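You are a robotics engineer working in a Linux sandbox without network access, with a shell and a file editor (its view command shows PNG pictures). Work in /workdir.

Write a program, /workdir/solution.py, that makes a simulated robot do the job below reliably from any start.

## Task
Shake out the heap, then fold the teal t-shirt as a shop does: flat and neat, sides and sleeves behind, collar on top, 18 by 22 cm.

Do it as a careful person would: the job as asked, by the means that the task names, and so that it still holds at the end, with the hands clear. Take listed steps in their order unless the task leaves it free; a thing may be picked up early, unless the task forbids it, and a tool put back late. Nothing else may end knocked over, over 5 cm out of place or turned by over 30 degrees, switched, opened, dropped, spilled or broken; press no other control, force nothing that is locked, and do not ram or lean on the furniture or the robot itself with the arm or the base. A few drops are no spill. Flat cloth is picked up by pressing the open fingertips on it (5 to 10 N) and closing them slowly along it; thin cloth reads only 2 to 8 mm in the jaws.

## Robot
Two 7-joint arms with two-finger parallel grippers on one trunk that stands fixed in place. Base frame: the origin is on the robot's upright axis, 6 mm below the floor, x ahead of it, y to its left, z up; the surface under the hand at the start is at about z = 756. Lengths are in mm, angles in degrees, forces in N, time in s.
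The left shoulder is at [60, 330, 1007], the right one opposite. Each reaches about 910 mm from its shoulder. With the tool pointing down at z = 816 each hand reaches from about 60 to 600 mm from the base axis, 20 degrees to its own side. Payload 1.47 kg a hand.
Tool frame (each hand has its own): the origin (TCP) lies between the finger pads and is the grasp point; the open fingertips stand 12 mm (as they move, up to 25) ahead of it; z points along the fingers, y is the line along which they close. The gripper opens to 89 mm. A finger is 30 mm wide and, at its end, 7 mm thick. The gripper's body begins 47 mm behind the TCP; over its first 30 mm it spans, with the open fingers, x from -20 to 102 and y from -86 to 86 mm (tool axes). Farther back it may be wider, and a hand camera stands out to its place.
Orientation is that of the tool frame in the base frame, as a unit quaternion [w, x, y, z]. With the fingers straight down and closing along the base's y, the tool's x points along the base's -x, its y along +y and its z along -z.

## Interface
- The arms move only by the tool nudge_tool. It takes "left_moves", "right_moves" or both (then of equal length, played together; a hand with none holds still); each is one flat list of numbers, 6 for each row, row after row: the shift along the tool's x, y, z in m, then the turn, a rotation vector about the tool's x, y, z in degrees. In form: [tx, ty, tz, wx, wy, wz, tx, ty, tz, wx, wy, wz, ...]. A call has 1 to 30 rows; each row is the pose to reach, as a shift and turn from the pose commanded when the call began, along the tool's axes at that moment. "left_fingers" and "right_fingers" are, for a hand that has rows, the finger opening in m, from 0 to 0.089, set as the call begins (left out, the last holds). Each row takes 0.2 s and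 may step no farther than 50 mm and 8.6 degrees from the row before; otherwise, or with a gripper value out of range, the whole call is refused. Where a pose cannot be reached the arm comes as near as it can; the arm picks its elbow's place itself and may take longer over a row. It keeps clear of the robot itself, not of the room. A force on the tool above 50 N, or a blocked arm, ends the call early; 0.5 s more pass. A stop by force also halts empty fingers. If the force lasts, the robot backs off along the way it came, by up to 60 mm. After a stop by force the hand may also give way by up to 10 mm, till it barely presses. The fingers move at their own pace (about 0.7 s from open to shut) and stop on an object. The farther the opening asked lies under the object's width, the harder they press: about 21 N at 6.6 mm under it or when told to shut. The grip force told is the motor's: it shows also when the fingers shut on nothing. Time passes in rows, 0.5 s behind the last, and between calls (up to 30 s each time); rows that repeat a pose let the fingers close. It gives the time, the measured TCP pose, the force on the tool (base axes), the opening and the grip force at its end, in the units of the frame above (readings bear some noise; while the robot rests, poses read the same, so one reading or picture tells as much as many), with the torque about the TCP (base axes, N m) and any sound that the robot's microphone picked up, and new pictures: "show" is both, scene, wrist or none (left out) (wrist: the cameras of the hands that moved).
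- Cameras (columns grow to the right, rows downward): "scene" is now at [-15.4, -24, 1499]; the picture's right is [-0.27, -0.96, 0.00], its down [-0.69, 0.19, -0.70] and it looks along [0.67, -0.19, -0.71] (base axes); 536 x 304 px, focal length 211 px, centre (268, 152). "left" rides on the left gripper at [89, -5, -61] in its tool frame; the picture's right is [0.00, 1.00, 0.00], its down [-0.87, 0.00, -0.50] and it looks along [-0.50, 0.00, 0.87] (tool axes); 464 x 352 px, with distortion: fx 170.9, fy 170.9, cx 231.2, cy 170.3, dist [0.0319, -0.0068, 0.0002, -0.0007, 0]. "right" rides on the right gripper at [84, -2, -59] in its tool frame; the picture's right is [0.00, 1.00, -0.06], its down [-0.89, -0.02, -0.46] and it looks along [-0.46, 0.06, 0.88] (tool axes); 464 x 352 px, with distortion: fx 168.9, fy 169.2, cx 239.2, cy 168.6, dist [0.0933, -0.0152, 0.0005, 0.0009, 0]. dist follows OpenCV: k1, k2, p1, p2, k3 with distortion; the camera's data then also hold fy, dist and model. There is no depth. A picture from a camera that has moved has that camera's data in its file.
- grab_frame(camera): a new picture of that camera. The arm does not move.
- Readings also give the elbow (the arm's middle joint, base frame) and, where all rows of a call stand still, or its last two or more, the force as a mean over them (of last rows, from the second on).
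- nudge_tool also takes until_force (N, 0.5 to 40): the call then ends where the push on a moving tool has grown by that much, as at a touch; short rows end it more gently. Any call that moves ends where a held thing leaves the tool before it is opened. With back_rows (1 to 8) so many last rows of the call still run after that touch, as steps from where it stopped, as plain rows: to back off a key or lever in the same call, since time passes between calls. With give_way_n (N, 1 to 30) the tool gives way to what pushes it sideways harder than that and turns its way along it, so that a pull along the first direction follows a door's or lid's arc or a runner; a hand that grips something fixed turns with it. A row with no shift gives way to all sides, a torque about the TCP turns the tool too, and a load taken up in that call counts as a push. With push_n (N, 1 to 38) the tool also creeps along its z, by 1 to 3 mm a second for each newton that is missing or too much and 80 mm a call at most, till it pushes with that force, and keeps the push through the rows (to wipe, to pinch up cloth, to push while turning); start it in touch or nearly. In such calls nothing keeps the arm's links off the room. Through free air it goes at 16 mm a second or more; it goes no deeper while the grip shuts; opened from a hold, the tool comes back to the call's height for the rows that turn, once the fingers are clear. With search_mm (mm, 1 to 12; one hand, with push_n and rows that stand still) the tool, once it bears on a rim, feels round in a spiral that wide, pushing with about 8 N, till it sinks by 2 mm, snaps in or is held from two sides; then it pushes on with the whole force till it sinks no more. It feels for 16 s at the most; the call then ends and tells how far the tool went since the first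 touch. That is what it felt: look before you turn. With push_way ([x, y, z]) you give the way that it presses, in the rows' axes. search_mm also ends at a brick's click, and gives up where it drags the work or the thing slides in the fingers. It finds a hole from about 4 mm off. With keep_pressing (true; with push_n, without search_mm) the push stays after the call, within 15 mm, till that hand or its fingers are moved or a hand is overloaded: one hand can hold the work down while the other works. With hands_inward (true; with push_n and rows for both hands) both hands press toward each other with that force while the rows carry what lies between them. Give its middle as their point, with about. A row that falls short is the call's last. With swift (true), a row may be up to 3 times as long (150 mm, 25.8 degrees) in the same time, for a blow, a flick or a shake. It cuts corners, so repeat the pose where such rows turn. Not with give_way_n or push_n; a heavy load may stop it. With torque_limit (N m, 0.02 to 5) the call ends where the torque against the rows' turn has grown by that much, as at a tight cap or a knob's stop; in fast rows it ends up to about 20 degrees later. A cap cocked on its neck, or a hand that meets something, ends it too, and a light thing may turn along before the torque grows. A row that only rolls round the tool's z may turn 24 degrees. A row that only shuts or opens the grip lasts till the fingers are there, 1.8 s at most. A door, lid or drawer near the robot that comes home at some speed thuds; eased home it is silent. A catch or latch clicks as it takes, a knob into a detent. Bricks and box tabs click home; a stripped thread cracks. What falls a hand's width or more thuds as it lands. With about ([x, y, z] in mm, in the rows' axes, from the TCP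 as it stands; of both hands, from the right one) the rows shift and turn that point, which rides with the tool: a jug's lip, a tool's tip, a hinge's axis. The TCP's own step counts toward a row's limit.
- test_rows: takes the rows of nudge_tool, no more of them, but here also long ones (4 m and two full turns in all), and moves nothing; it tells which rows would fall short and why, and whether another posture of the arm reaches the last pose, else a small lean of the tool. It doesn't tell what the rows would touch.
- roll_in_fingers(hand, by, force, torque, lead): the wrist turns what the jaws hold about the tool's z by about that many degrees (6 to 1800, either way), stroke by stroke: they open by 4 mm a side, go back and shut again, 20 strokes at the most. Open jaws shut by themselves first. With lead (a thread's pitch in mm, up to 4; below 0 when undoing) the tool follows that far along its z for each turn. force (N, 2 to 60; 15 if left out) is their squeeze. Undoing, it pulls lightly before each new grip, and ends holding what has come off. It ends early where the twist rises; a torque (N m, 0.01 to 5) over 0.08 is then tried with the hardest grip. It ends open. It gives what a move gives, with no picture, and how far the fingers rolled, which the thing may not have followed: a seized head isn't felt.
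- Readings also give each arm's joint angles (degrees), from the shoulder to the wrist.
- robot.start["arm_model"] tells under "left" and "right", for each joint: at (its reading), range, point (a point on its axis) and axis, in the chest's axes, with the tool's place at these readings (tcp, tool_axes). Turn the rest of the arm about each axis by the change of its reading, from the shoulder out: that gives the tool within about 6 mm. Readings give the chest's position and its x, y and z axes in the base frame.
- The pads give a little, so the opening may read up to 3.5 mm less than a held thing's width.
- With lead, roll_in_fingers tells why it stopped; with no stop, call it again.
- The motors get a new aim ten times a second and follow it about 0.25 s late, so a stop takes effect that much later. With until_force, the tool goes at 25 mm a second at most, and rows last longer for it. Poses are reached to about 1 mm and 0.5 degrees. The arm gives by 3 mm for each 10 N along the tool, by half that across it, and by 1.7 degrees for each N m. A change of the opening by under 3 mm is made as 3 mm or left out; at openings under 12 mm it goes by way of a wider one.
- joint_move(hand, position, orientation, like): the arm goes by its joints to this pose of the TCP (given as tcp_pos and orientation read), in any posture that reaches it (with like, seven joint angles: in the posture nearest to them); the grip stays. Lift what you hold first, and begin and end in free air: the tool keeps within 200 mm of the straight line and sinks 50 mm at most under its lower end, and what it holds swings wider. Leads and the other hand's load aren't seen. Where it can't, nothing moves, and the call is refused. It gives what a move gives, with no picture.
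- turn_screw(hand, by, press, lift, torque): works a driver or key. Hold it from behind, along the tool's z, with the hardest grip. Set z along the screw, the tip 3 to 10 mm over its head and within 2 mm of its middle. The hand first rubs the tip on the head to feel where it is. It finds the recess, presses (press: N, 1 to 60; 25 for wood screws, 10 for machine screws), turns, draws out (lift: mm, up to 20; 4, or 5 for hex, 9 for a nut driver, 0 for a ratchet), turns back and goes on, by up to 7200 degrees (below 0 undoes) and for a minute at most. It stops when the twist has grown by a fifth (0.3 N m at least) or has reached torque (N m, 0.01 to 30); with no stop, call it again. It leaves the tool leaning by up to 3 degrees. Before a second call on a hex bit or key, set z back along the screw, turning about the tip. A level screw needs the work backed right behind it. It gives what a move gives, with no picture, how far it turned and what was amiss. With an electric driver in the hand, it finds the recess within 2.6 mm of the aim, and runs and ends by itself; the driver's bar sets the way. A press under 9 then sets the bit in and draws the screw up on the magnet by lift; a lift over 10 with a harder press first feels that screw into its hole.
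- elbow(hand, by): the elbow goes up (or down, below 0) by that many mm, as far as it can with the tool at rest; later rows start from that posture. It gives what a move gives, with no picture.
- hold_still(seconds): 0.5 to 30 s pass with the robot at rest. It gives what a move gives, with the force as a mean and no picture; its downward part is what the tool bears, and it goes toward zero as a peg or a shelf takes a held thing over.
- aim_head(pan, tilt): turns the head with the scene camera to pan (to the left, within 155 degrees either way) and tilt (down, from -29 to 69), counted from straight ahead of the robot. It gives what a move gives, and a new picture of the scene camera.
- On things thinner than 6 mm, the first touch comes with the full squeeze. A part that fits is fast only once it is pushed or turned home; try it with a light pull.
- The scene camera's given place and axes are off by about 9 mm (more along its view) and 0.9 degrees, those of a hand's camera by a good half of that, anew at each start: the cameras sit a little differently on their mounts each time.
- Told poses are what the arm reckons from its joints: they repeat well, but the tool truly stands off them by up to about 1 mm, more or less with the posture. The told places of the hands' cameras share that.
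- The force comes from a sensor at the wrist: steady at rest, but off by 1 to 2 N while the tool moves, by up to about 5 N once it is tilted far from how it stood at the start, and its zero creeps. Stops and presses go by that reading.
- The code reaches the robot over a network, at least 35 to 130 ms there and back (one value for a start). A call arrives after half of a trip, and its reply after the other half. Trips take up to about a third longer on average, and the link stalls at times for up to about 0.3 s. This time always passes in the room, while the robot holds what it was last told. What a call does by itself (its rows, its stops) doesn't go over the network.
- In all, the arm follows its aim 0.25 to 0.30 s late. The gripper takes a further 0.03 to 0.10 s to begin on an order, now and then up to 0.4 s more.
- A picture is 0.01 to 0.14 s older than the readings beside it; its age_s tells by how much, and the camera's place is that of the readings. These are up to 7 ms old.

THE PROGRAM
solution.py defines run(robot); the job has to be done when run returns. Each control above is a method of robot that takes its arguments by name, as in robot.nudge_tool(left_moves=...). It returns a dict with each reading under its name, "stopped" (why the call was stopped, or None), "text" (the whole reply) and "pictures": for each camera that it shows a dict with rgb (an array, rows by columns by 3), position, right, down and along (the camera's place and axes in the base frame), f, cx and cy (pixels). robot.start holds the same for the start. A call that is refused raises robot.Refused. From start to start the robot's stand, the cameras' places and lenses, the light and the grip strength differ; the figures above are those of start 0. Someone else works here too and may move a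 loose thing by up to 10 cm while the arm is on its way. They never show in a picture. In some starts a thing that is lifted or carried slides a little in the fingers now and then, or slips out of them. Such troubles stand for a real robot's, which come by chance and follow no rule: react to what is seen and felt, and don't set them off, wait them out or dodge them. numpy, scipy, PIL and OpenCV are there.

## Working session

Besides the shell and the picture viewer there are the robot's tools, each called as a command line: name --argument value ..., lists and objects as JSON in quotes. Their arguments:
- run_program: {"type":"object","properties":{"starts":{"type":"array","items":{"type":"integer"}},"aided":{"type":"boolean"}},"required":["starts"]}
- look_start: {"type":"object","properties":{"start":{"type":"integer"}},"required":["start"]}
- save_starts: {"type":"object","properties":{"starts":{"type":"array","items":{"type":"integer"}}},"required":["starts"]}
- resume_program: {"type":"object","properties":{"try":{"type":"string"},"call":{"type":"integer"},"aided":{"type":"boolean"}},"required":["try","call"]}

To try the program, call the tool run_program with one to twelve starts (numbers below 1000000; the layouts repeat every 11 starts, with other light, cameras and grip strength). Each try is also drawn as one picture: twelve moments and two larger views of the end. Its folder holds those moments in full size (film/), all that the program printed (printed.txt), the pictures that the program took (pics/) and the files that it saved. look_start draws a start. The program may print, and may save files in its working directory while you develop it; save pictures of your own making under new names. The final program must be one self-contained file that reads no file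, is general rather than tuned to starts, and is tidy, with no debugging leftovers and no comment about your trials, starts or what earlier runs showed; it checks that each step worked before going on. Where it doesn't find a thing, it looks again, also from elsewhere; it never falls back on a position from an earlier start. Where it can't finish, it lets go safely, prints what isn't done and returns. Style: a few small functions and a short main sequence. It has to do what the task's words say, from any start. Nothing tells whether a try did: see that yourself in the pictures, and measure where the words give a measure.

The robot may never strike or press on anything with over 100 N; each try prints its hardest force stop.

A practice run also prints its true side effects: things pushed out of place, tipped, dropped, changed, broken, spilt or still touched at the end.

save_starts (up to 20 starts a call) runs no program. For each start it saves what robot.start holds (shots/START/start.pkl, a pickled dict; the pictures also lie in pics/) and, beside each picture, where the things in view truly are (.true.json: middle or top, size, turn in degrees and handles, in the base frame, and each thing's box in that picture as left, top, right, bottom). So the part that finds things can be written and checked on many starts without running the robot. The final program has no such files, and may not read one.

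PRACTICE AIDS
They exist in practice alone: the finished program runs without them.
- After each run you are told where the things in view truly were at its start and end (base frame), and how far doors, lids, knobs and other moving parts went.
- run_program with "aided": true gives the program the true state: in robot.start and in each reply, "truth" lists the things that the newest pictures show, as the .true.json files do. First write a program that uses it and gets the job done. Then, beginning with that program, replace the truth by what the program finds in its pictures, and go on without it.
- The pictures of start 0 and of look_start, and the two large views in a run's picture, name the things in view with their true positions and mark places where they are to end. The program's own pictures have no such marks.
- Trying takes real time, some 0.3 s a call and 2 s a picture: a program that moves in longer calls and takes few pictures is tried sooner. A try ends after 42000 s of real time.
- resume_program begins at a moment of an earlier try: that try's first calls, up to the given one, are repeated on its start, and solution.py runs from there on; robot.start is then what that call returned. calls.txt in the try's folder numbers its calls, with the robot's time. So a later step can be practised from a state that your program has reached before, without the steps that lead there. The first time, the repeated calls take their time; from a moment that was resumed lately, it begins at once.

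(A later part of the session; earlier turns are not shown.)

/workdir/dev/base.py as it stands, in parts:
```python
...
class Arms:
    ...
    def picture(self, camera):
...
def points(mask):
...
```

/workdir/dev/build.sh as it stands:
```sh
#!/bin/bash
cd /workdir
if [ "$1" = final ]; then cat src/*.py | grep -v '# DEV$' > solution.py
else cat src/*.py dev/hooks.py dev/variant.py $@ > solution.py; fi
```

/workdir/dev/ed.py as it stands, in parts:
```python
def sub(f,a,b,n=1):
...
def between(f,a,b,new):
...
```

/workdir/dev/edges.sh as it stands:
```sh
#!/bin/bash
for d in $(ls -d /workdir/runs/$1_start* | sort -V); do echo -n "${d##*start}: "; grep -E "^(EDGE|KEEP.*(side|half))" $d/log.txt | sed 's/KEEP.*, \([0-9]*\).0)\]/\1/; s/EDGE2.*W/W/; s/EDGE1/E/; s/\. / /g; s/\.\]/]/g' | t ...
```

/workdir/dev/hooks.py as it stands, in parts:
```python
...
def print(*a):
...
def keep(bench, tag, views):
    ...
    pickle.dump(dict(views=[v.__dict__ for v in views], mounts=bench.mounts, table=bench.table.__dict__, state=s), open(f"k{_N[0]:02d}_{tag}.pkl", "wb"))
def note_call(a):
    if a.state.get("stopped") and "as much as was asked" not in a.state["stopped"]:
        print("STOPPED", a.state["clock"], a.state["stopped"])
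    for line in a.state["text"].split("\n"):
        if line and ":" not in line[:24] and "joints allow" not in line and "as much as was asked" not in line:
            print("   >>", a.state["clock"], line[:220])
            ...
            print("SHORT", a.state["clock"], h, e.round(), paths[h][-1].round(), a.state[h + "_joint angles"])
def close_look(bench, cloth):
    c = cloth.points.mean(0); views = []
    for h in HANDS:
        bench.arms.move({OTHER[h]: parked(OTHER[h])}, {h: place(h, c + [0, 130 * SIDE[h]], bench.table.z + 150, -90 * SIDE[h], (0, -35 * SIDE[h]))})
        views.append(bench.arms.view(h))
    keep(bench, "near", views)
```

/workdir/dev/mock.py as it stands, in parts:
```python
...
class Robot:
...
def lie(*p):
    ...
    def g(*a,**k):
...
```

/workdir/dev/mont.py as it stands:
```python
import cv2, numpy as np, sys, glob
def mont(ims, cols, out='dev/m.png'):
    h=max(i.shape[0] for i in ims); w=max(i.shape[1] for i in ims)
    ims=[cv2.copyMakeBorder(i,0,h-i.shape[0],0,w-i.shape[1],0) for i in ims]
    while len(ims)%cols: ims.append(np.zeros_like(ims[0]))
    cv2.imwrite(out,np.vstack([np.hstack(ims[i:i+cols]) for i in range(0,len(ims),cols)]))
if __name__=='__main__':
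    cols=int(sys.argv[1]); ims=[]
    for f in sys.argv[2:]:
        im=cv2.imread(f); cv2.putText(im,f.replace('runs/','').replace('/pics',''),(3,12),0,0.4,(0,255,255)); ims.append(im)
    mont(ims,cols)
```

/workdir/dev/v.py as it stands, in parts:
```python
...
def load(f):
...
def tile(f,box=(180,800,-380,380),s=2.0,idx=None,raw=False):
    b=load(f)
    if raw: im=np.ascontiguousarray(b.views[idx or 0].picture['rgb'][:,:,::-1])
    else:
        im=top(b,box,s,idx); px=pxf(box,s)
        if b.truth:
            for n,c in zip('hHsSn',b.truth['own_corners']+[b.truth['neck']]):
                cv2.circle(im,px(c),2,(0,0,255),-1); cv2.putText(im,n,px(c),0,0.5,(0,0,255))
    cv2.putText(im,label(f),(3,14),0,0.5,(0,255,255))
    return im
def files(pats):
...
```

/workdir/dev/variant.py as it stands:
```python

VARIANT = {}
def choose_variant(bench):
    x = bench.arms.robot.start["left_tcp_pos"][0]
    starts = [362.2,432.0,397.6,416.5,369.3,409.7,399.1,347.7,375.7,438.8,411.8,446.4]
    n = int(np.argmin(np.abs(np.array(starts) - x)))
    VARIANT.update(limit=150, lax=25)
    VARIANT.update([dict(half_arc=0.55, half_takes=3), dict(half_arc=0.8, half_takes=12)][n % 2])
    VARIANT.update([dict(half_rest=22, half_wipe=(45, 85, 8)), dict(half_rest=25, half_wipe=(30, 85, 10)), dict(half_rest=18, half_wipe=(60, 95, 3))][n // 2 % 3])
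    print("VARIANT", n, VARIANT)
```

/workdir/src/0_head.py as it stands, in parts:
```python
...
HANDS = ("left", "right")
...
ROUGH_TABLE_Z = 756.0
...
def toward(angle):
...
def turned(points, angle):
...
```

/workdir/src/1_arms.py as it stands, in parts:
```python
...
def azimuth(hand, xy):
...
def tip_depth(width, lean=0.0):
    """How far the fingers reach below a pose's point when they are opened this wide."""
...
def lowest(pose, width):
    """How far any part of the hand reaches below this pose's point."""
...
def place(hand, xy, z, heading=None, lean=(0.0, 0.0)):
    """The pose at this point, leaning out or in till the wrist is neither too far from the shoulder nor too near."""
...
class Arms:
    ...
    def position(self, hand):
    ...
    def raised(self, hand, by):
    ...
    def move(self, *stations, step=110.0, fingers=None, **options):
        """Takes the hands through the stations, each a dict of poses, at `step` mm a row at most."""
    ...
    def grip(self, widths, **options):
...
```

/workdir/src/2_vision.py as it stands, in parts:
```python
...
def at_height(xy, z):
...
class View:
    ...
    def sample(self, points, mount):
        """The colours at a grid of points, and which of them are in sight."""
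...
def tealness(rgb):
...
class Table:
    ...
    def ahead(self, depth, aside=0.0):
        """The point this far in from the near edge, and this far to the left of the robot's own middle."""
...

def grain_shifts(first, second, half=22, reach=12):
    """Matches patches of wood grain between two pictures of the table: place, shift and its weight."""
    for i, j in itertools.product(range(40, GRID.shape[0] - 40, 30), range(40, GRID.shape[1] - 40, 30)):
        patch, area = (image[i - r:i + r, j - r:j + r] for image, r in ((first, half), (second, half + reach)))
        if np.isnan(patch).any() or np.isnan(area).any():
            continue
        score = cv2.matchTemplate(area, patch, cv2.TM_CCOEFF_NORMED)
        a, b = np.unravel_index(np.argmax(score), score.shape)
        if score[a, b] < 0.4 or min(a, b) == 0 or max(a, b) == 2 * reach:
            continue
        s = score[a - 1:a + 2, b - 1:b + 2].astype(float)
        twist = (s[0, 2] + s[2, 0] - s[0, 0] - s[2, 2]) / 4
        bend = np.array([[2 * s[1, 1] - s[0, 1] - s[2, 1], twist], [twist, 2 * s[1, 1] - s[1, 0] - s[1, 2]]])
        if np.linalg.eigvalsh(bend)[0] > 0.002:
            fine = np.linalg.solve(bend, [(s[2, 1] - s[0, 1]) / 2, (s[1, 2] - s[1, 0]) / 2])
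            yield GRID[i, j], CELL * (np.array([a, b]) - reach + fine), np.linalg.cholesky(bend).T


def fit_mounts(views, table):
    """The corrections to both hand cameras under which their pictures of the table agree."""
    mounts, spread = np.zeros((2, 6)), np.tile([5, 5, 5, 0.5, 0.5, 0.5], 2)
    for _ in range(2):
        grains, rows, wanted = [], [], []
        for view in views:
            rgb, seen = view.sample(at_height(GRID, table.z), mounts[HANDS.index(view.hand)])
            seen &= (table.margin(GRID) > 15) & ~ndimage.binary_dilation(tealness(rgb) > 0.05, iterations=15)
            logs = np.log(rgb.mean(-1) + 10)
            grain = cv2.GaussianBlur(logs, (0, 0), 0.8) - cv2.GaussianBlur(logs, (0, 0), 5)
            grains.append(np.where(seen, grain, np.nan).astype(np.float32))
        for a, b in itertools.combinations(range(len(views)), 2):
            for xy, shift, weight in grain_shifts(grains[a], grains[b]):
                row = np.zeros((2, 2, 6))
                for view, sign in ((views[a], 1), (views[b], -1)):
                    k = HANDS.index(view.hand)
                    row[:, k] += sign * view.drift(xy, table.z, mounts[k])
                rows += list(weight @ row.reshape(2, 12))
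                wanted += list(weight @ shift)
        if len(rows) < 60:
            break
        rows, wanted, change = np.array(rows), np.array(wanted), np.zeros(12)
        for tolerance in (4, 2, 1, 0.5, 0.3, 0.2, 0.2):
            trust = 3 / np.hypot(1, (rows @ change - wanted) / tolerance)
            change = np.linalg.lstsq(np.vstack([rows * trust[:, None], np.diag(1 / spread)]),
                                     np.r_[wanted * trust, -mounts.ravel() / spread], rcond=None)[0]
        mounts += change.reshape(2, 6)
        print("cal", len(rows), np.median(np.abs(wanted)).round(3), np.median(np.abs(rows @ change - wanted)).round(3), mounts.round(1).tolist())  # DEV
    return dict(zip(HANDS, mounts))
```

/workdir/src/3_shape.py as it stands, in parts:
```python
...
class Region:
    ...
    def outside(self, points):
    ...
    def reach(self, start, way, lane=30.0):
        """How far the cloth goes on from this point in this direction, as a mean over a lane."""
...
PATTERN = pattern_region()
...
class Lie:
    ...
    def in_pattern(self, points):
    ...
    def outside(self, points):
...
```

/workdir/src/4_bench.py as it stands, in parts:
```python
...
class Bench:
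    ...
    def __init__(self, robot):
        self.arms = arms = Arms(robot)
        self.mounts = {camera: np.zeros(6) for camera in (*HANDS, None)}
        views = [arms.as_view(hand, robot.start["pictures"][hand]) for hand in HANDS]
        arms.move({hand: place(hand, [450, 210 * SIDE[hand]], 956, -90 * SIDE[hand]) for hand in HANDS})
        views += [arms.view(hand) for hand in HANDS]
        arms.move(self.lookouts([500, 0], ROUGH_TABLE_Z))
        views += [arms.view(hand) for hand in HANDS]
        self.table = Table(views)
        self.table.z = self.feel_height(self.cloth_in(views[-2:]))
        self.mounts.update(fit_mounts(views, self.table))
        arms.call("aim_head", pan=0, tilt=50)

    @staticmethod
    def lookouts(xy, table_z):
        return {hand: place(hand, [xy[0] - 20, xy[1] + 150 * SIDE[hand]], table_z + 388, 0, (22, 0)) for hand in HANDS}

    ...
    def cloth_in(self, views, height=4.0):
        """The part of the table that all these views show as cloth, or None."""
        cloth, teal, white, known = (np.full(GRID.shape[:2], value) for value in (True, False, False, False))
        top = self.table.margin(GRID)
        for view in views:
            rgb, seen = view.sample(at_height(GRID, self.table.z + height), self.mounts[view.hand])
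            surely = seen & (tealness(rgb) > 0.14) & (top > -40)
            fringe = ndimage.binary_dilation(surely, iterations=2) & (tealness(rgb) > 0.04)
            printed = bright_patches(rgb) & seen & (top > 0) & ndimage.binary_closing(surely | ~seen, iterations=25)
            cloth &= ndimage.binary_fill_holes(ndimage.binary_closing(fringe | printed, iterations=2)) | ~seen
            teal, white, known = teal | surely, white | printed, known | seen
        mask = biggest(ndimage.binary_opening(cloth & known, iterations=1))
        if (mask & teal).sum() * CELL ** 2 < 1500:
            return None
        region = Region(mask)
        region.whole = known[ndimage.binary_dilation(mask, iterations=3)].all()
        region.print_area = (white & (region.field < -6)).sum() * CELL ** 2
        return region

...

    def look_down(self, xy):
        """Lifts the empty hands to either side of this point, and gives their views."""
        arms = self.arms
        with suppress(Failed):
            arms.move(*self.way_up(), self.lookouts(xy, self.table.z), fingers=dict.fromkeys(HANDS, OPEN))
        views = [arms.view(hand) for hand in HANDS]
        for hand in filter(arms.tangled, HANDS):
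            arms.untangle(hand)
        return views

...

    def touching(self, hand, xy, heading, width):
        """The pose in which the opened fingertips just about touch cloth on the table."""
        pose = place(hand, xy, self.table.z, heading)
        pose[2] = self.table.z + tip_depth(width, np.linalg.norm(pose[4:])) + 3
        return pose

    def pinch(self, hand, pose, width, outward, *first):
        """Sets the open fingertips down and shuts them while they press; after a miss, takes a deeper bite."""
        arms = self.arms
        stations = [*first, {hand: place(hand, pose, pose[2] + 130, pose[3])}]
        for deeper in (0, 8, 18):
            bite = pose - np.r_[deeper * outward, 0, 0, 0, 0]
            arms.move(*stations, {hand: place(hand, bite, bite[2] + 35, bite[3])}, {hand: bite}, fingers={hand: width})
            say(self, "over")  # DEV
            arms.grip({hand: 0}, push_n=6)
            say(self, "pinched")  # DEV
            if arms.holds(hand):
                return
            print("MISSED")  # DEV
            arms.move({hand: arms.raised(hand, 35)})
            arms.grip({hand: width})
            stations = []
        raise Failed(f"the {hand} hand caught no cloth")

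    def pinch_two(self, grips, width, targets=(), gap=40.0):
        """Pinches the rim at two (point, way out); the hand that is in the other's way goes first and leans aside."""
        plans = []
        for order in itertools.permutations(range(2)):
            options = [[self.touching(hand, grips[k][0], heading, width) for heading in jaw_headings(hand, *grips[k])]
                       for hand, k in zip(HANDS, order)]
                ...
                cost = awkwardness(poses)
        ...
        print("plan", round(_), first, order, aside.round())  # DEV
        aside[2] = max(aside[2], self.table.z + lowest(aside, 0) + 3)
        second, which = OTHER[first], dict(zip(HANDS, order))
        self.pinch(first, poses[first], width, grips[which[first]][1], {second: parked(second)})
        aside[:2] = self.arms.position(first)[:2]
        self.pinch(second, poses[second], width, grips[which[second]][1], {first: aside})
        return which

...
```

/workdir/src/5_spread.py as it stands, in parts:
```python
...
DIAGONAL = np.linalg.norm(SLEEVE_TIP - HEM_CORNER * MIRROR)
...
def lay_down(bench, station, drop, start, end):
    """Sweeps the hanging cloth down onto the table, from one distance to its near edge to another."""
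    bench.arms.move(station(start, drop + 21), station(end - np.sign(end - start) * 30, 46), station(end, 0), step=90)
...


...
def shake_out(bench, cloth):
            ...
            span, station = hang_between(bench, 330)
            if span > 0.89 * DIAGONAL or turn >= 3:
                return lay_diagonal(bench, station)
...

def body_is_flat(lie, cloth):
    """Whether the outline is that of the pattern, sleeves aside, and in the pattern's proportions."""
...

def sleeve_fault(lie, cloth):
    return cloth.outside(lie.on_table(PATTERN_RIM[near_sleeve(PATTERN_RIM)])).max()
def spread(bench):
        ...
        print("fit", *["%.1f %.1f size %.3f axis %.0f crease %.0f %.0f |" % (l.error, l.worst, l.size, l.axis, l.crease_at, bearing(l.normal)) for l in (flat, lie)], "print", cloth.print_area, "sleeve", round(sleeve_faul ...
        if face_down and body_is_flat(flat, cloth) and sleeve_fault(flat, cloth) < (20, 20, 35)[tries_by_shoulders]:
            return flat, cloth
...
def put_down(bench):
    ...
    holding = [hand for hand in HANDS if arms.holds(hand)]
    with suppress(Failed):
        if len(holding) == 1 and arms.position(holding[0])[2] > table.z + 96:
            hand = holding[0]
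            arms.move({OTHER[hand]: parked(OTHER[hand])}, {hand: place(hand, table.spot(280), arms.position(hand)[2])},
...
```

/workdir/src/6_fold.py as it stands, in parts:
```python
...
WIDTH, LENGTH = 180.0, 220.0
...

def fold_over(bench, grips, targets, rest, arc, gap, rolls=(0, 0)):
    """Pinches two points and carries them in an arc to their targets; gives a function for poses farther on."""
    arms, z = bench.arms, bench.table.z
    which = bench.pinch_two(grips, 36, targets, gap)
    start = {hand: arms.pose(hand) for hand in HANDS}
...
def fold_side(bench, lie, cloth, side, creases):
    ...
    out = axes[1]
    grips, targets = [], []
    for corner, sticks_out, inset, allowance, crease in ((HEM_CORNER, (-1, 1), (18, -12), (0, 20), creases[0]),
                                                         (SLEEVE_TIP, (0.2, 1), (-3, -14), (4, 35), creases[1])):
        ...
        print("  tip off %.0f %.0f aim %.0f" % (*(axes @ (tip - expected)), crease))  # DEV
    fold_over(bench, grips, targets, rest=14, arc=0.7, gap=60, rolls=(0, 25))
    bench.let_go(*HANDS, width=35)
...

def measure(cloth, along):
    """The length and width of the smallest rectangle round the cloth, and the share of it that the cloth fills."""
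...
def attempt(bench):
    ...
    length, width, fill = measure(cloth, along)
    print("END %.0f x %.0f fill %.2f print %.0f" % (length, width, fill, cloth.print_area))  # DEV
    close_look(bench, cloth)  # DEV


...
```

View /workdir/dev/m.png

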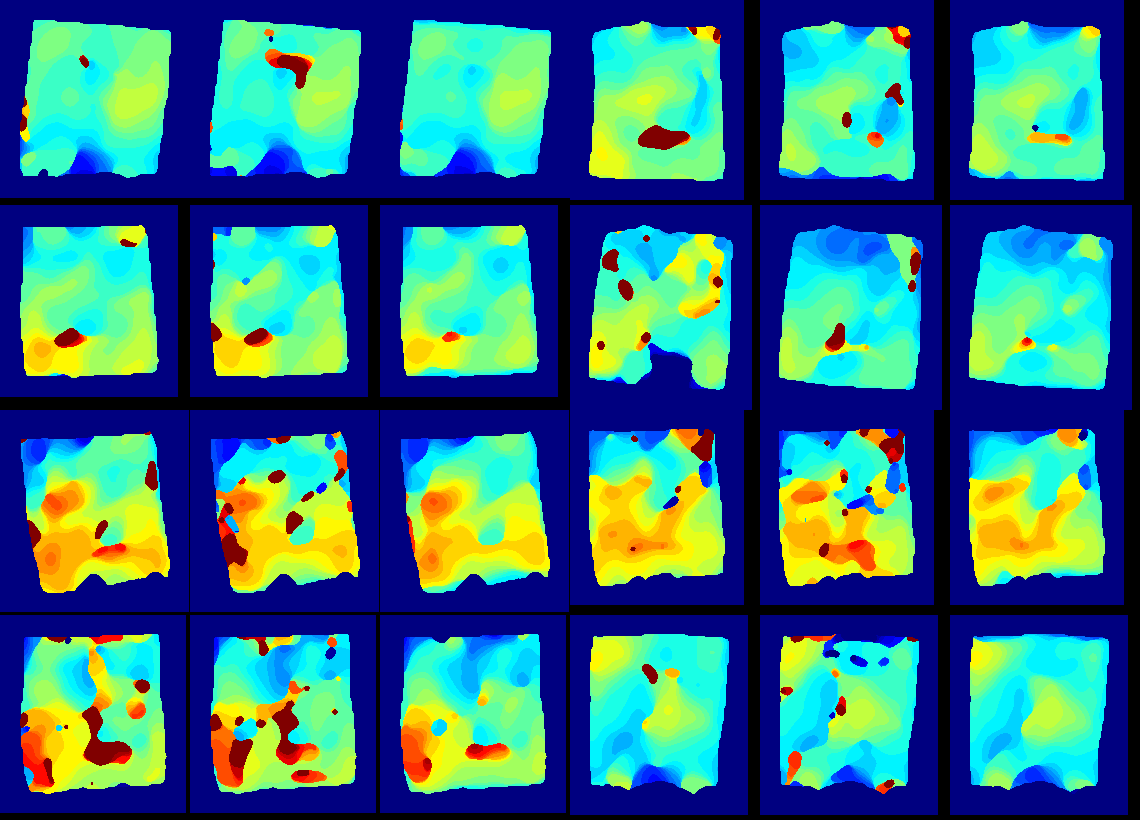

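```bash
cd /workdir && PYTHONPATH=dev python - <<'E'
from ed import *
B='src/4_bench.py'; S='src/5_spread.py'; F='src/6_fold.py'; V='src/2_vision.py'
sub(V,'''def grain_shifts(''','''def grain(rgb, coarsest):
    """The fine detail of a picture."""
    logs = np.log(rgb.mean(-1) + 10)
    return cv2.GaussianBlur(logs, (0, 0), 0.8) - cv2.GaussianBlur(logs, (0, 0), coarsest)


def grain_shifts(''')
sub(V,'''            logs = np.log(rgb.mean(-1) + 10)
            grain = cv2.GaussianBlur(logs, (0, 0), 0.8) - cv2.GaussianBlur(logs, (0, 0), 5)
            grains.append(np.where(seen, grain, np.nan).astype(np.float32))
''','''            grains.append(np.where(seen, grain(rgb, 5), np.nan).astype(np.float32))
''')
sub(B,'self.lookouts([500, 0], ROUGH_TABLE_Z)','self.lookouts([500, 0], ROUGH_TABLE_Z + 388)')
sub(B,'def lookouts(xy, table_z):','def lookouts(xy, z):'); sub(B,'table_z + 388, 0','z, 0')
sub(B,'def look_down(self, xy):','def look_down(self, xy, height=388.0):'); sub(B,'self.lookouts(xy, self.table.z)','self.lookouts(xy, self.table.z + height)')
sub(B,'''        region.whole = known''','''        region.views = list(views)
        region.whole = known''')
between(B,'    def touching','    def pinch(','''    def thickness(self, cloth):
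        """How high the cloth stands: the heights at which views from far and near agree, but for the top twentieth."""
        views = cloth.views + self.look_down(self.table.ahead(290), 220)
        keep(self, "near", views[-2:])  # DEV
        (x0, y0), (x1, y1) = cloth.points.min(0) - 15, cloth.points.max(0) + 15
        grid, heights, agreement = np.stack(np.mgrid[x0:x1:1.25, y0:y1:1.25], -1), np.arange(0, 90, 1.5), []
        for height in heights:
            details = []
            for view in views:
                rgb, seen = view.sample(at_height(grid, self.table.z + height), self.mounts[view.hand])
                detail = grain(rgb, 3)
                details.append(seen * detail / np.sqrt(cv2.GaussianBlur(detail ** 2, (0, 0), 4) + 1e-6))
            agreement.append(cv2.GaussianBlur(sum(a * b for a, b in itertools.combinations(details, 2)), (0, 0), 7))
        return np.percentile(heights[np.argmax(agreement, 0)][cloth.outside(grid) < -8], 95)

    def touching(self, hand, xy, heading, width):
        """The pose in which both opened fingertips just about touch cloth on the table, at this heading or near it."""
        choices = itertools.product(range(-75, 76, 15), range(-45, 46, 5))
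        for turn, lean in sorted(choices, key=lambda choice: 2 * abs(choice[0]) + abs(choice[1])):
            pose = place(hand, xy, self.table.z, heading + turn, lean * toward(heading + turn))
            if abs(pose[4:] @ toward(pose[3] + 90)) < 3 and abs(pose[3] - azimuth(hand, xy)) < 160:
                break
        pose[2] = self.table.z + tip_depth(width, np.linalg.norm(pose[4:])) + 3
        return pose

''')
sub(B,'''            arms.move({hand: arms.raised(hand, 35)})
''','''            with suppress(Failed):
                arms.move({hand: arms.raised(hand, 35)})
''')
sub(B,'place(hand, bite, bite[2] + 35, bite[3])','place(hand, bite, bite[2] + 35, bite[3], bite[4:])')
sub(B,'''        aside[2] = max(aside[2], self.table.z + lowest(aside, 0) + 3)
''','')
sub(B,'''        aside[:2] = self.arms.position(first)[:2]
''','''        aside[:3] = self.arms.position(first)
        aside[2] = max(aside[2], self.table.z + lowest(aside, 0) + 3)
''')
sub(S,'0.89 * DIAGONAL','0.905 * DIAGONAL')
between(S,'def body_is_flat','def sleeve_fault','''def body_is_flat(lie, cloth, tolerance):
    """Whether the outline is that of the pattern, sleeves aside, and in the pattern's proportions."""
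    def slenderness(points):
        return np.sum(np.abs(points[:, 1]) < 120) / max(1, np.sum(np.abs(points[:, 0] + 110) < 45))

    print("  slender", round(slenderness(lie.in_pattern(cloth.points)) / slenderness(PATTERN.points), 3))  # DEV
    return (lie.error < 3.5 and lie.worst < 16
            and abs(slenderness(lie.in_pattern(cloth.points)) / slenderness(PATTERN.points) - 1) < tolerance)


''')
sub(S,'''        if face_down and body_is_flat(flat, cloth) and sleeve_fault(flat, cloth) < (20, 20, 35)[tries_by_shoulders]:''','''        leeway = 1.8 if tries_by_shoulders == 2 else 1.0
        if face_down and body_is_flat(flat, cloth, 0.03 * leeway) and sleeve_fault(flat, cloth) < 22 * leeway:''')
sub(F,'def fold_over(bench, grips, targets, rest, arc, gap, rolls=(0, 0)):','def fold_over(bench, grips, targets, jaws, rest, arc, gap, rolls=(0, 0)):')
sub(F,'pinch_two(grips, 36,','pinch_two(grips, jaws,'); sub(F,'targets, rest=14','targets, jaws=36, rest=14')
between(F,'''    grips, targets = [], []
    for side in (1, -1):''','def measure','''    collar = middle + cloth.reach(middle, along, 120) * along
    grips, targets = [], []
    for out in (turned(along, 90), turned(along, -90)):
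        aside = max(cloth.reach(collar - 38 * along, out, 16) - VARIANT["d"], 65) * out
        below = 70 - cloth.reach(collar - 70 * along + aside - (21 - VARIANT["d"]) * out, along, 16) + VARIANT["inset"]
        grips.append((collar + aside - below * along, along))
        targets.append(hem + aside + (below + VARIANT["jaws"] / 2 - 23) * along)
    print("half", hem.round(), np.round([g[0] for g in grips]).tolist(), np.round(targets).tolist())  # DEV
    onward = fold_over(bench, grips, targets, jaws=VARIANT["jaws"], rest=22, arc=0.6, gap=18)
    keep(bench, "placed", [bench.arms.view(hand) for hand in HANDS])  # DEV
    bench.arms.grip(dict.fromkeys(HANDS, 45))
    bench.arms.move(onward(90, 7), onward(100, 50), step=30)
    return hem + LENGTH / 2 * along, -along


''')
sub(F,'''    print("END %.0f x %.0f fill %.2f print %.0f" % (length, width, fill, cloth.print_area))  # DEV
    close_look(bench, cloth)  # DEV
''','''    print("END %.0f x %.0f fill %.2f print %.0f h %.0f" % (length, width, fill, cloth.print_area, bench.thickness(cloth)))  # DEV
''')
between('dev/hooks.py','def close_look',None,'')
sub('dev/hooks.py','''def note_call(a):
''','''def note_call(a):
    for h in HANDS:
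        if a.state[h + "_elbow"][2] < 900: print("ELBOW", a.state["clock"], h, a.state[h + "_elbow"])
''')
between('dev/variant.py','    VARIANT.update([dict(half_arc','    print(','''    VARIANT.update([dict(d=11, inset=19, jaws=40), dict(d=20, inset=22, jaws=40), dict(d=13, inset=25, jaws=52)][n % 3])
''')
E
dev/build.sh; for f in 0 1; do python dev/mock.py 1 $f | grep -vE "^(KEEP|over|cal|UNT)" | sed 's/F \[[^]]*\]//g' | cut -c1-150 | tail -7; done
```

```text
half [296.  -1.] [[697.0, 69.0], [697.0, -69.0]] [[315.0, 68.0], [315.0, -70.0]]
plan 210 left (0, 1) [697.  69. 758.  90.   0.   0.]
pinched   t 103.0 r 4 | l [697, 69, 758, 90, 0, 0] w 4  | r [380, -410, 1066, -14, 0, 0] w 89.0 
pinched   t 107.7 r 4 | l [697, 69, 759, 90, 0, 0] w 4  | r [697, -69, 758, -90, 0, 0] w 4 
folded    t 109.7 r 4 | l [315, 68, 781, 90, 0, 0] w 4  | r [315, -70, 781, -90, 0, 0] w 4 
END 218 x 178 fill 1.00 print 5060 h 88

half [723.   0.] [[322.0, -71.0], [323.0, 69.0]] [[705.0, -70.0], [704.0, 70.0]]
plan 182 left (1, 0) [323.  69. 758.  90.   0.   0.]
pinched   t 103.8 r 4 | l [323, 69, 758, 90, 0, 0] w 4  | r [380, -410, 1066, -14, 0, 0] w 89.0 
pinched   t 108.3 r 4 | l [323, 69, 759, 90, 0, 0] w 4  | r [322, -71, 758, -90, 0, 0] w 4 
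folded    t 110.3 r 4 | l [704, 70, 781, 90, 0, 0] w 4  | r [705, -70, 781, -90, 0, 0] w 4 
END 220 x 179 fill 0.99 print 5056 h 86
```

```bash
cd /workdir && sed -i 's/limit=150/limit=112/' dev/variant.py && dev/build.sh
```

```text
(no output)
```

run_program --starts '[0,1,2,3,4,5,6,7,8,9,10,11]' --aided true

```text
start 0: the program ran to its end; ended at 173 s after 99 calls; force stops 0; side effects: none; picture: runs/013_start0/film.png
truly, at the start (base frame, mm): teal t-shirt middle [614.0, -243.0, 793.0], its own corners (two of the hem, then the upper outer ends) [[540.0, -202.0, 757.0], [579.0, -228.0, 758.0], [669.0, -261.0, 757.0], [576.0, -170.0, 757.0]], the middle of its top edge [630.0, -207.0, 757.0], 17% lying open
truly, at the end (base frame, mm): teal t-shirt middle [419.0, 1.0, 769.0], its own corners (two of the hem, then the upper outer ends) [[336.0, -11.0, 763.0], [333.0, 48.0, 765.0], [400.0, -36.0, 768.0], [407.0, 47.0, 763.0]], the middle of its top edge [313.0, 15.0, 757.0], 27% lying open

start 1: the program ran to its end; ended at 175 s after 97 calls; force stops 0; side effects: none; picture: runs/013_start1/film.png
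truly, at the start (base frame, mm): teal t-shirt middle [576.0, -271.0, 787.0], its own corners (two of the hem, then the upper outer ends) [[495.0, -270.0, 755.0], [567.0, -265.0, 755.0], [610.0, -376.0, 755.0], [528.0, -190.0, 755.0]], the middle of its top edge [659.0, -303.0, 757.0], 20% lying open
truly, at the end (base frame, mm): teal t-shirt middle [619.0, -8.0, 767.0], its own corners (two of the hem, then the upper outer ends) [[708.0, 3.0, 769.0], [700.0, -27.0, 763.0], [622.0, 31.0, 766.0], [630.0, -33.0, 765.0]], the middle of its top edge [730.0, 2.0, 765.0], 26% lying open

start 2: the program ran to its end; ended at 145 s after 84 calls; force stops 0; side effects: none; picture: runs/013_start2/film.png
truly, at the start (base frame, mm): teal t-shirt middle [616.0, -117.0, 785.0], its own corners (two of the hem, then the upper outer ends) [[536.0, -133.0, 753.0], [606.0, -112.0, 753.0], [673.0, -211.0, 753.0], [550.0, -49.0, 753.0]], the middle of its top edge [703.0, -129.0, 755.0], 20% lying open
truly, at the end (base frame, mm): teal t-shirt middle [611.0, -7.0, 764.0], its own corners (two of the hem, then the upper outer ends) [[688.0, 5.0, 761.0], [686.0, -36.0, 763.0], [636.0, 32.0, 765.0], [642.0, -13.0, 757.0]], the middle of its top edge [725.0, -18.0, 763.0], 27% lying open

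start 3: the program ran to its end; ended at 143 s after 75 calls; force stops 0; side effects: none; picture: runs/013_start3/film.png
truly, at the start (base frame, mm): teal t-shirt middle [616.0, -201.0, 790.0], its own corners (two of the hem, then the upper outer ends) [[535.0, -198.0, 758.0], [607.0, -194.0, 758.0], [650.0, -306.0, 758.0], [568.0, -119.0, 758.0]], the middle of its top edge [698.0, -233.0, 760.0], 20% lying open
truly, at the end (base frame, mm): teal t-shirt middle [649.0, -14.0, 774.0], its own corners (two of the hem, then the upper outer ends) [[748.0, 45.0, 777.0], [753.0, -12.0, 776.0], [639.0, 9.0, 797.0], [681.0, -28.0, 765.0]], the middle of its top edge [686.0, -60.0, 778.0], 25% lying open; black light hub middle [1021.0, -55.0, 791.0], turned 83.0 degrees; red model lodge middle [1039.0, 106.0, 829.0], turned 83.0 degrees; yellow model bakery middle [1002.0, -216.0, 827.0], turned 83.0 degrees; green model mill middle [1052.0, 218.0, 831.0], turned 83.0 degrees; blue model chapel middle [989.0, -328.0, 838.0], turned 83.0 degrees; brown project board middle [1126.0, -67.0, 776.0], turned 83.0 degrees

start 4: the program ran to its end; ended at 157 s after 85 calls; force stops 0; side effects: none; picture: runs/013_start4/film.png
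truly, at the start (base frame, mm): teal t-shirt middle [600.0, -184.0, 792.0], its own corners (two of the hem, then the upper outer ends) [[519.0, -192.0, 760.0], [590.0, -179.0, 760.0], [646.0, -284.0, 760.0], [542.0, -109.0, 760.0]], the middle of its top edge [685.0, -206.0, 762.0], 20% lying open
truly, at the end (base frame, mm): teal t-shirt middle [611.0, -2.0, 772.0], its own corners (two of the hem, then the upper outer ends) [[698.0, 9.0, 774.0], [685.0, -27.0, 767.0], [620.0, 45.0, 772.0], [619.0, -49.0, 768.0]], the middle of its top edge [732.0, -2.0, 761.0], 27% lying open

start 5: the program ran to its end; ended at 142 s after 85 calls; force stops 0; side effects: none; picture: runs/013_start5/film.png
truly, at the start (base frame, mm): teal t-shirt middle [609.0, -190.0, 780.0], its own corners (two of the hem, then the upper outer ends) [[690.0, -179.0, 748.0], [619.0, -195.0, 748.0], [559.0, -92.0, 748.0], [670.0, -263.0, 748.0]], the middle of its top edge [523.0, -172.0, 750.0], 20% lying open
truly, at the end (base frame, mm): teal t-shirt middle [623.0, -3.0, 761.0], its own corners (two of the hem, then the upper outer ends) [[697.0, 11.0, 759.0], [701.0, -44.0, 757.0], [623.0, 36.0, 771.0], [640.0, 21.0, 758.0]], the middle of its top edge [734.0, -4.0, 748.0], 27% lying open

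start 6: the program ran to its end; ended at 150 s after 85 calls; force stops 0; side effects: none; picture: runs/013_start6/film.png
truly, at the start (base frame, mm): teal t-shirt middle [602.0, -182.0, 780.0], its own corners (two of the hem, then the upper outer ends) [[682.0, -170.0, 748.0], [612.0, -187.0, 748.0], [551.0, -84.0, 748.0], [663.0, -254.0, 748.0]], the middle of its top edge [516.0, -164.0, 750.0], 20% lying open
truly, at the end (base frame, mm): teal t-shirt middle [624.0, -14.0, 761.0], its own corners (two of the hem, then the upper outer ends) [[712.0, -6.0, 763.0], [709.0, -30.0, 761.0], [642.0, 2.0, 767.0], [615.0, -34.0, 760.0]], the middle of its top edge [731.0, -21.0, 768.0], 25% lying open

start 7: the program ran to its end; ended at 153 s after 85 calls; force stops 0; side effects: none; picture: runs/013_start7/film.png
truly, at the start (base frame, mm): teal t-shirt middle [602.0, -129.0, 782.0], its own corners (two of the hem, then the upper outer ends) [[523.0, -144.0, 751.0], [592.0, -125.0, 751.0], [658.0, -225.0, 750.0], [539.0, -60.0, 750.0]], the middle of its top edge [690.0, -143.0, 752.0], 20% lying open
truly, at the end (base frame, mm): teal t-shirt middle [606.0, -10.0, 762.0], its own corners (two of the hem, then the upper outer ends) [[691.0, 15.0, 764.0], [690.0, -48.0, 758.0], [612.0, 29.0, 773.0], [594.0, -43.0, 756.0]], the middle of its top edge [716.0, -20.0, 751.0], 27% lying open

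start 8: the program ran to its end; ended at 195 s after 110 calls; force stops 0; side effects: none; picture: runs/013_start8/film.png
truly, at the start (base frame, mm): teal t-shirt middle [572.0, -233.0, 788.0], its own corners (two of the hem, then the upper outer ends) [[653.0, -230.0, 756.0], [581.0, -239.0, 756.0], [532.0, -130.0, 756.0], [624.0, -311.0, 756.0]], the middle of its top edge [488.0, -205.0, 758.0], 20% lying open
truly, at the end (base frame, mm): teal t-shirt middle [618.0, 4.0, 769.0], its own corners (two of the hem, then the upper outer ends) [[700.0, 19.0, 761.0], [701.0, -27.0, 764.0], [634.0, -13.0, 763.0], [611.0, 11.0, 759.0]], the middle of its top edge [735.0, 0.0, 772.0], 27% lying open

start 9: the program ran to its end; ended at 151 s after 85 calls; force stops 0; side effects: none; picture: runs/013_start9/film.png
truly, at the start (base frame, mm): teal t-shirt middle [561.0, -248.0, 780.0], its own corners (two of the hem, then the upper outer ends) [[642.0, -248.0, 748.0], [570.0, -255.0, 748.0], [524.0, -144.0, 748.0], [611.0, -328.0, 748.0]], the middle of its top edge [478.0, -218.0, 750.0], 20% lying open
truly, at the end (base frame, mm): teal t-shirt middle [601.0, -6.0, 760.0], its own corners (two of the hem, then the upper outer ends) [[692.0, 17.0, 763.0], [688.0, -26.0, 756.0], [613.0, 44.0, 761.0], [601.0, -40.0, 756.0]], the middle of its top edge [696.0, -10.0, 778.0], 25% lying open

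start 10: the program ran to its end; ended at 161 s after 94 calls; force stops 0; side effects: none; picture: runs/013_start10/film.png
truly, at the start (base frame, mm): teal t-shirt middle [593.0, -212.0, 785.0], its own corners (two of the hem, then the upper outer ends) [[512.0, -217.0, 753.0], [584.0, -206.0, 753.0], [636.0, -314.0, 753.0], [538.0, -135.0, 753.0]], the middle of its top edge [678.0, -237.0, 755.0], 20% lying open
truly, at the end (base frame, mm): teal t-shirt middle [623.0, 3.0, 764.0], its own corners (two of the hem, then the upper outer ends) [[702.0, 12.0, 763.0], [703.0, -40.0, 763.0], [645.0, 46.0, 765.0], [647.0, -32.0, 765.0]], the middle of its top edge [723.0, -17.0, 753.0], 26% lying open

start 11: the program ran to its end; ended at 156 s after 94 calls; force stops 0; side effects: none; picture: runs/013_start11/film.png
truly, at the start (base frame, mm): teal t-shirt middle [615.0, -243.0, 793.0], its own corners (two of the hem, then the upper outer ends) [[541.0, -202.0, 757.0], [579.0, -228.0, 758.0], [669.0, -261.0, 757.0], [576.0, -170.0, 757.0]], the middle of its top edge [630.0, -207.0, 757.0], 17% lying open
truly, at the end (base frame, mm): teal t-shirt middle [362.0, 1.0, 768.0], its own corners (two of the hem, then the upper outer ends) [[293.0, -13.0, 765.0], [287.0, 37.0, 764.0], [333.0, -36.0, 774.0], [330.0, 59.0, 765.0]], the middle of its top edge [259.0, 30.0, 752.0], 27% lying open
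```

```bash
cd /workdir; python dev/sum.py 013 | sed 's/[0-9]*_laid@//g'; dev/edges.sh 013; grep -h -E "MISSED|ELBOW" runs/013_start*/log.txt | sort | head; python dev/near.py 4 '013_start*/k*_near.pkl'
```

```text
0: 01@12(0.17) 27(0.42) 47(0.37) T534 D 08@76(0.7) T367 D 09@103(0.95) FOLD 10_side1@124(0.73) FOLD 11_side2@146(0.51) FOLD U 13_half@170(0.27) 14_near@172(0.27) END 223 x 192 fill 0.90 print 9264 h 32
1: 01@12(0.2) 32(0.29) 52(0.38) T516 D D 08@78(0.59) T331 D 09@102(0.92) FOLD U U 10_side1@127(0.75) FOLD 11_side2@146(0.52) FOLD U 13_half@172(0.26) 14_near@174(0.26) END 223 x 191 fill 0.89 print 8620 h 36
2: 01@13(0.2) 32(0.5) T533 D D 06@59(0.68) T370 D 07@82(0.94) FOLD 08_side1@104(0.74) FOLD 09_side2@121(0.51) FOLD U 11_half@142(0.27) 12_near@144(0.27) END 228 x 182 fill 0.93 print 9272 h 34
3: 01@12(0.2) 32(0.45) T528 D D 06@58(0.7) T384 D 07@84(0.96) FOLD 08_side1@101(0.74) FOLD 09_side2@119(0.51) FOLD !the left hand has lost the cloth!
4: 01@12(0.2) 32(0.48) T530 D D 06@60(0.7) T372 D 07@81(0.95) FOLD 08_side1@103(0.74) FOLD 09_side2@126(0.51) FOLD U U 11_half@154(0.27) 12_near@157(0.27) END 231 x 183 fill 0.89 print 9396 h 34
5: 01@12(0.2) 31(0.38) T484 D D 06@58(0.67) T356 D 07@81(0.94) FOLD 08_side1@98(0.73) FOLD 09_side2@116(0.49) FOLD U U 11_half@140(0.27) 12_near@142(0.27) END 236 x 184 fill 0.89 print 8652 h 38
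6: 01@14(0.2) 28(0.43) T480 D D 06@53(0.68) T342 D 07@78(0.93) FOLD U 08_side1@101(0.74) FOLD 09_side2@122(0.49) FOLD U 11_half@148(0.25) 12_near@150(0.25) END 216 x 176 fill 0.94 print 9360 h 34
7: 01@13(0.2) 31(0.39) T488 D D 06@53(0.66) T377 D 07@77(0.94) FOLD U 08_side1@108(0.75) FOLD 09_side2@125(0.51) FOLD U 11_half@150(0.27) 12_near@153(0.27) END 228 x 192 fill 0.89 print 8808 h 33
8: 01@12(0.2) 28(0.35) T474 D D 06@53(0.65) T320 D 07@82(0.92) T346 D 08@109(0.91) FOLD U 09_side1@140(0.72) FOLD 10_side2@170(0.5) FOLD U 12_half@193(0.27) 13_near@195(0.27) END 228 x 191 fill 0.90 print 8864 h 36
9: 01@12(0.2) 30(0.41) T486 D D 06@58(0.68) T355 D 07@82(0.95) FOLD U 08_side1@104(0.74) FOLD 09_side2@122(0.49) FOLD U 11_half@148(0.25) 12_near@150(0.25) END 212 x 183 fill 0.94 print 8988 h 36
10: 01@12(0.2) 30(0.36) T534 D D 06@55(0.68) T361 D 07@82(0.93) FOLD U 08_side1@111(0.74) FOLD 09_side2@135(0.51) FOLD U 11_half@158(0.26) 12_near@161(0.26) END 216 x 194 fill 0.91 print 8564 h 33
11: 01@12(0.17) SH:r 26(0.38) 50(0.44) T535 D 08@68(0.68) T367 D 09@90(0.95) FOLD 10_side1@109(0.74) FOLD 11_side2@130(0.51) FOLD U U 13_half@153(0.27) 14_near@156(0.27) END 237 x 189 fill 0.88 print 9152 h 28
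0: 781;E 2.0 [87 89 86 84 80];787;W [173 180 182 178 172];789;
1: 781;E 2.5 [89 95 93 93 90];783;W [168 178 179 184 183];795;
2: 774;E 1.2 [88 90 90 89 86];776;W [166 172 174 173 172];790;
3: 782;E 1.0 [84 90 90 89 88];784;W [166 177 178 177 175];
4: 786;E 1.6 [85 85 89 87 81];786;W [172 174 180 175 167];796;
5: 784;E 2.0 [94 91 88 85 82];794;W [169 172 177 176 172];785;
6: 774;E 1.1 [89 90 88 90 89];776;W [168 172 170 175 173];787;
7: 781;E 1.1 [92 93 93 93 89];793;W [176 183 184 183 175];783;
8: 791;E 1.7 [92 88 85 83 82];795;W [171 174 177 172 168];794;
9: 781;E 1.5 [88 90 89 90 86];779;W [170 176 175 173 165];798;
10: 778;E 1.6 [95 97 92 92 91];781;W [172 181 180 185 184];792;
11: 780;E 1.4 [89 92 91 90 92];780;W [167 177 181 181 178];788;
```

View /workdir/dev/m.png

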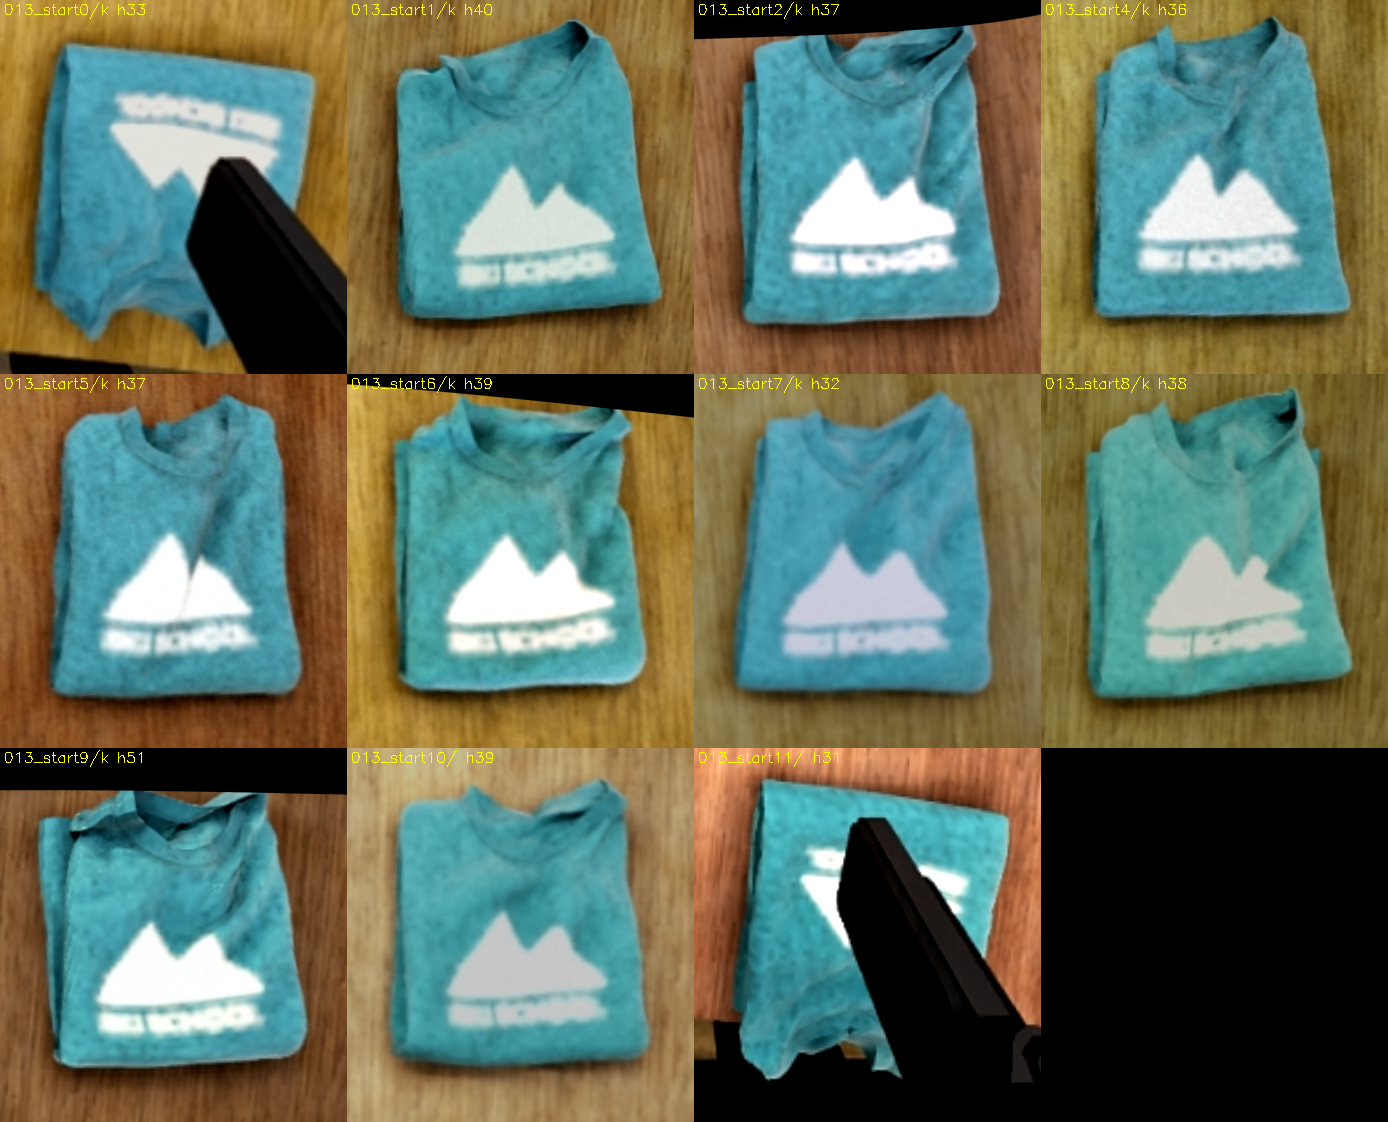

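```bash
cd /workdir; python - <<'E'
import sys; sys.path.insert(0,'dev')
from v import *
T=[]
for s in range(12):
    fs=[files([f'013_start{s}/k*_{t}.pkl']) for t in('side2','placed','half')]
    if not fs[1]: continue
    B=[load(f[-1]) for f in fs]
    print(s,'hem x',[np.mean([c[0] for c in b.truth['own_corners'][:2]]) for b in B],'neck',[b.truth['neck'][0] for b in B[1:]],'near edge',round(B[0].table.ahead(0)[0]), 'F',B[1].state['left_wrist_force'][2],B[1].state['right_wrist_force'][2],'w',B[1].state['left_width'],B[1].state['right_width'])
    if s in(1,2,4,5,9,11):
      for v in B[1].views:
        rgb=v.picture['rgb'][130:310,120:350].astype(np.float32)
        m=np.median(rgb[tealness(rgb)>0.15],axis=0); im=np.clip(128+(rgb/m.mean()*110-110)*1.2,0,255).astype(np.uint8)[...,::-1]
        im=cv2.resize(im,None,fx=1.4,fy=1.4,interpolation=cv2.INTER_CUBIC); cv2.putText(im,f's{s} {v.hand}',(3,14),0,0.5,(0,255,255)); T.append(im)
mont(T,4,'dev/m.png')
E
tail -7 runs/013_start3/log.txt | cut -c1-170; tail -12 runs/013_start11/calls.txt | cut -c1-150
```

```text
0 hem x [np.float64(332.5), np.float64(336.5), np.float64(334.5)] neck [361.0, 313.0] near edge 257 F 0.8 1.1 w 3.6 7.2
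1 hem x [np.float64(710.0), np.float64(707.5), np.float64(704.0)] neck [684.0, 730.0] near edge 231 F 0.8 0.8 w 2.9 4.3
2 hem x [np.float64(697.5), np.float64(685.5), np.float64(687.0)] neck [660.0, 725.0] near edge 224 F 1.3 0.8 w 4.3 5.6
4 hem x [np.float64(695.0), np.float64(691.0), np.float64(691.5)] neck [659.0, 732.0] near edge 224 F 1.4 1.4 w 4.0 4.8
5 hem x [np.float64(710.5), np.float64(699.0), np.float64(699.0)] neck [668.0, 734.0] near edge 236 F 0.2 1.7 w 5.5 5.2
6 hem x [np.float64(714.5), np.float64(708.5), np.float64(710.5)] neck [687.0, 731.0] near edge 231 F 0.2 0.9 w 3.6 3.6
7 hem x [np.float64(691.0), np.float64(687.5), np.float64(690.5)] neck [665.0, 716.0] near edge 219 F 0.5 0.7 w 3.9 4.4
8 hem x [np.float64(710.0), np.float64(699.0), np.float64(700.5)] neck [663.0, 735.0] near edge 230 F 1.6 1.4 w 5.2 4.9
9 hem x [np.float64(692.0), np.float64(690.0), np.float64(690.0)] neck [668.0, 696.0] near edge 211 F -0.4 0.3 w 2.0 4.0
10 hem x [np.float64(704.5), np.float64(702.0), np.float64(702.5)] neck [673.0, 723.0] near edge 228 F 1.5 1.7 w 3.5 4.5
11 hem x [np.float64(334.5), np.float64(345.0), np.float64(290.0)] neck [378.0, 259.0] near edge 265 F 1.4 1.2 w 5.2 6.4
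plan 194 left (1, 0) [352.  94. 759.  88.   0.   0.]
over      t 122.8 r 1625 | l [353, 91, 761, 89, 0, 0] w 40.0 F [1.0, 0.8, 6.1] | r [380, -410, 1068, -14, 0, 0] w 88.8 F [0.2, 0.0, 0.1]
pinched   t 128.5 r 1745 | l [353, 91, 762, 88, 0, 0] w 1.1 F [1.4, 0.7, 5.9] | r [380, -410, 1068, -14, 0, 0] w 88.8 F [0.3, -0.1, -0.1]
over      t 130.7 r 1794 | l [354, 91, 762, 88, 0, 0] w 1.1 F [1.0, -0.3, 6.3] | r [347, -57, 761, -92, 0, 0] w 40.3 F [-0.7, -1.3, 5.4]
pinched   t 136.4 r 1962 | l [353, 91, 762, 88, 0, 0] w 1.1 F [1.0, -0.3, 5.9] | r [348, -56, 762, -92, 0, 0] w 5.9 F [2.1, -0.1, 6.1]
folded    t 139.4 r 2050 | l [734, 82, 783, 87, 4, -1] w 0.4 F [0.3, 0.1, 0.0] | r [729, -71, 779, -92, 3, 1] w 4.4 F [-0.5, 0.0, 0.7]
Trying again: the left hand has lost the cloth
83 142.3 s grab_frame
84 142.4 s grab_frame
85 143.6 s nudge_tool
86 145.5 s nudge_tool
87 147.5 s nudge_tool
88 147.6 s grab_frame
89 147.6 s grab_frame
90 150.8 s joint_move
91 153.3 s joint_move
92 155.9 s nudge_tool
93 155.9 s grab_frame
94 156.0 s grab_frame
```

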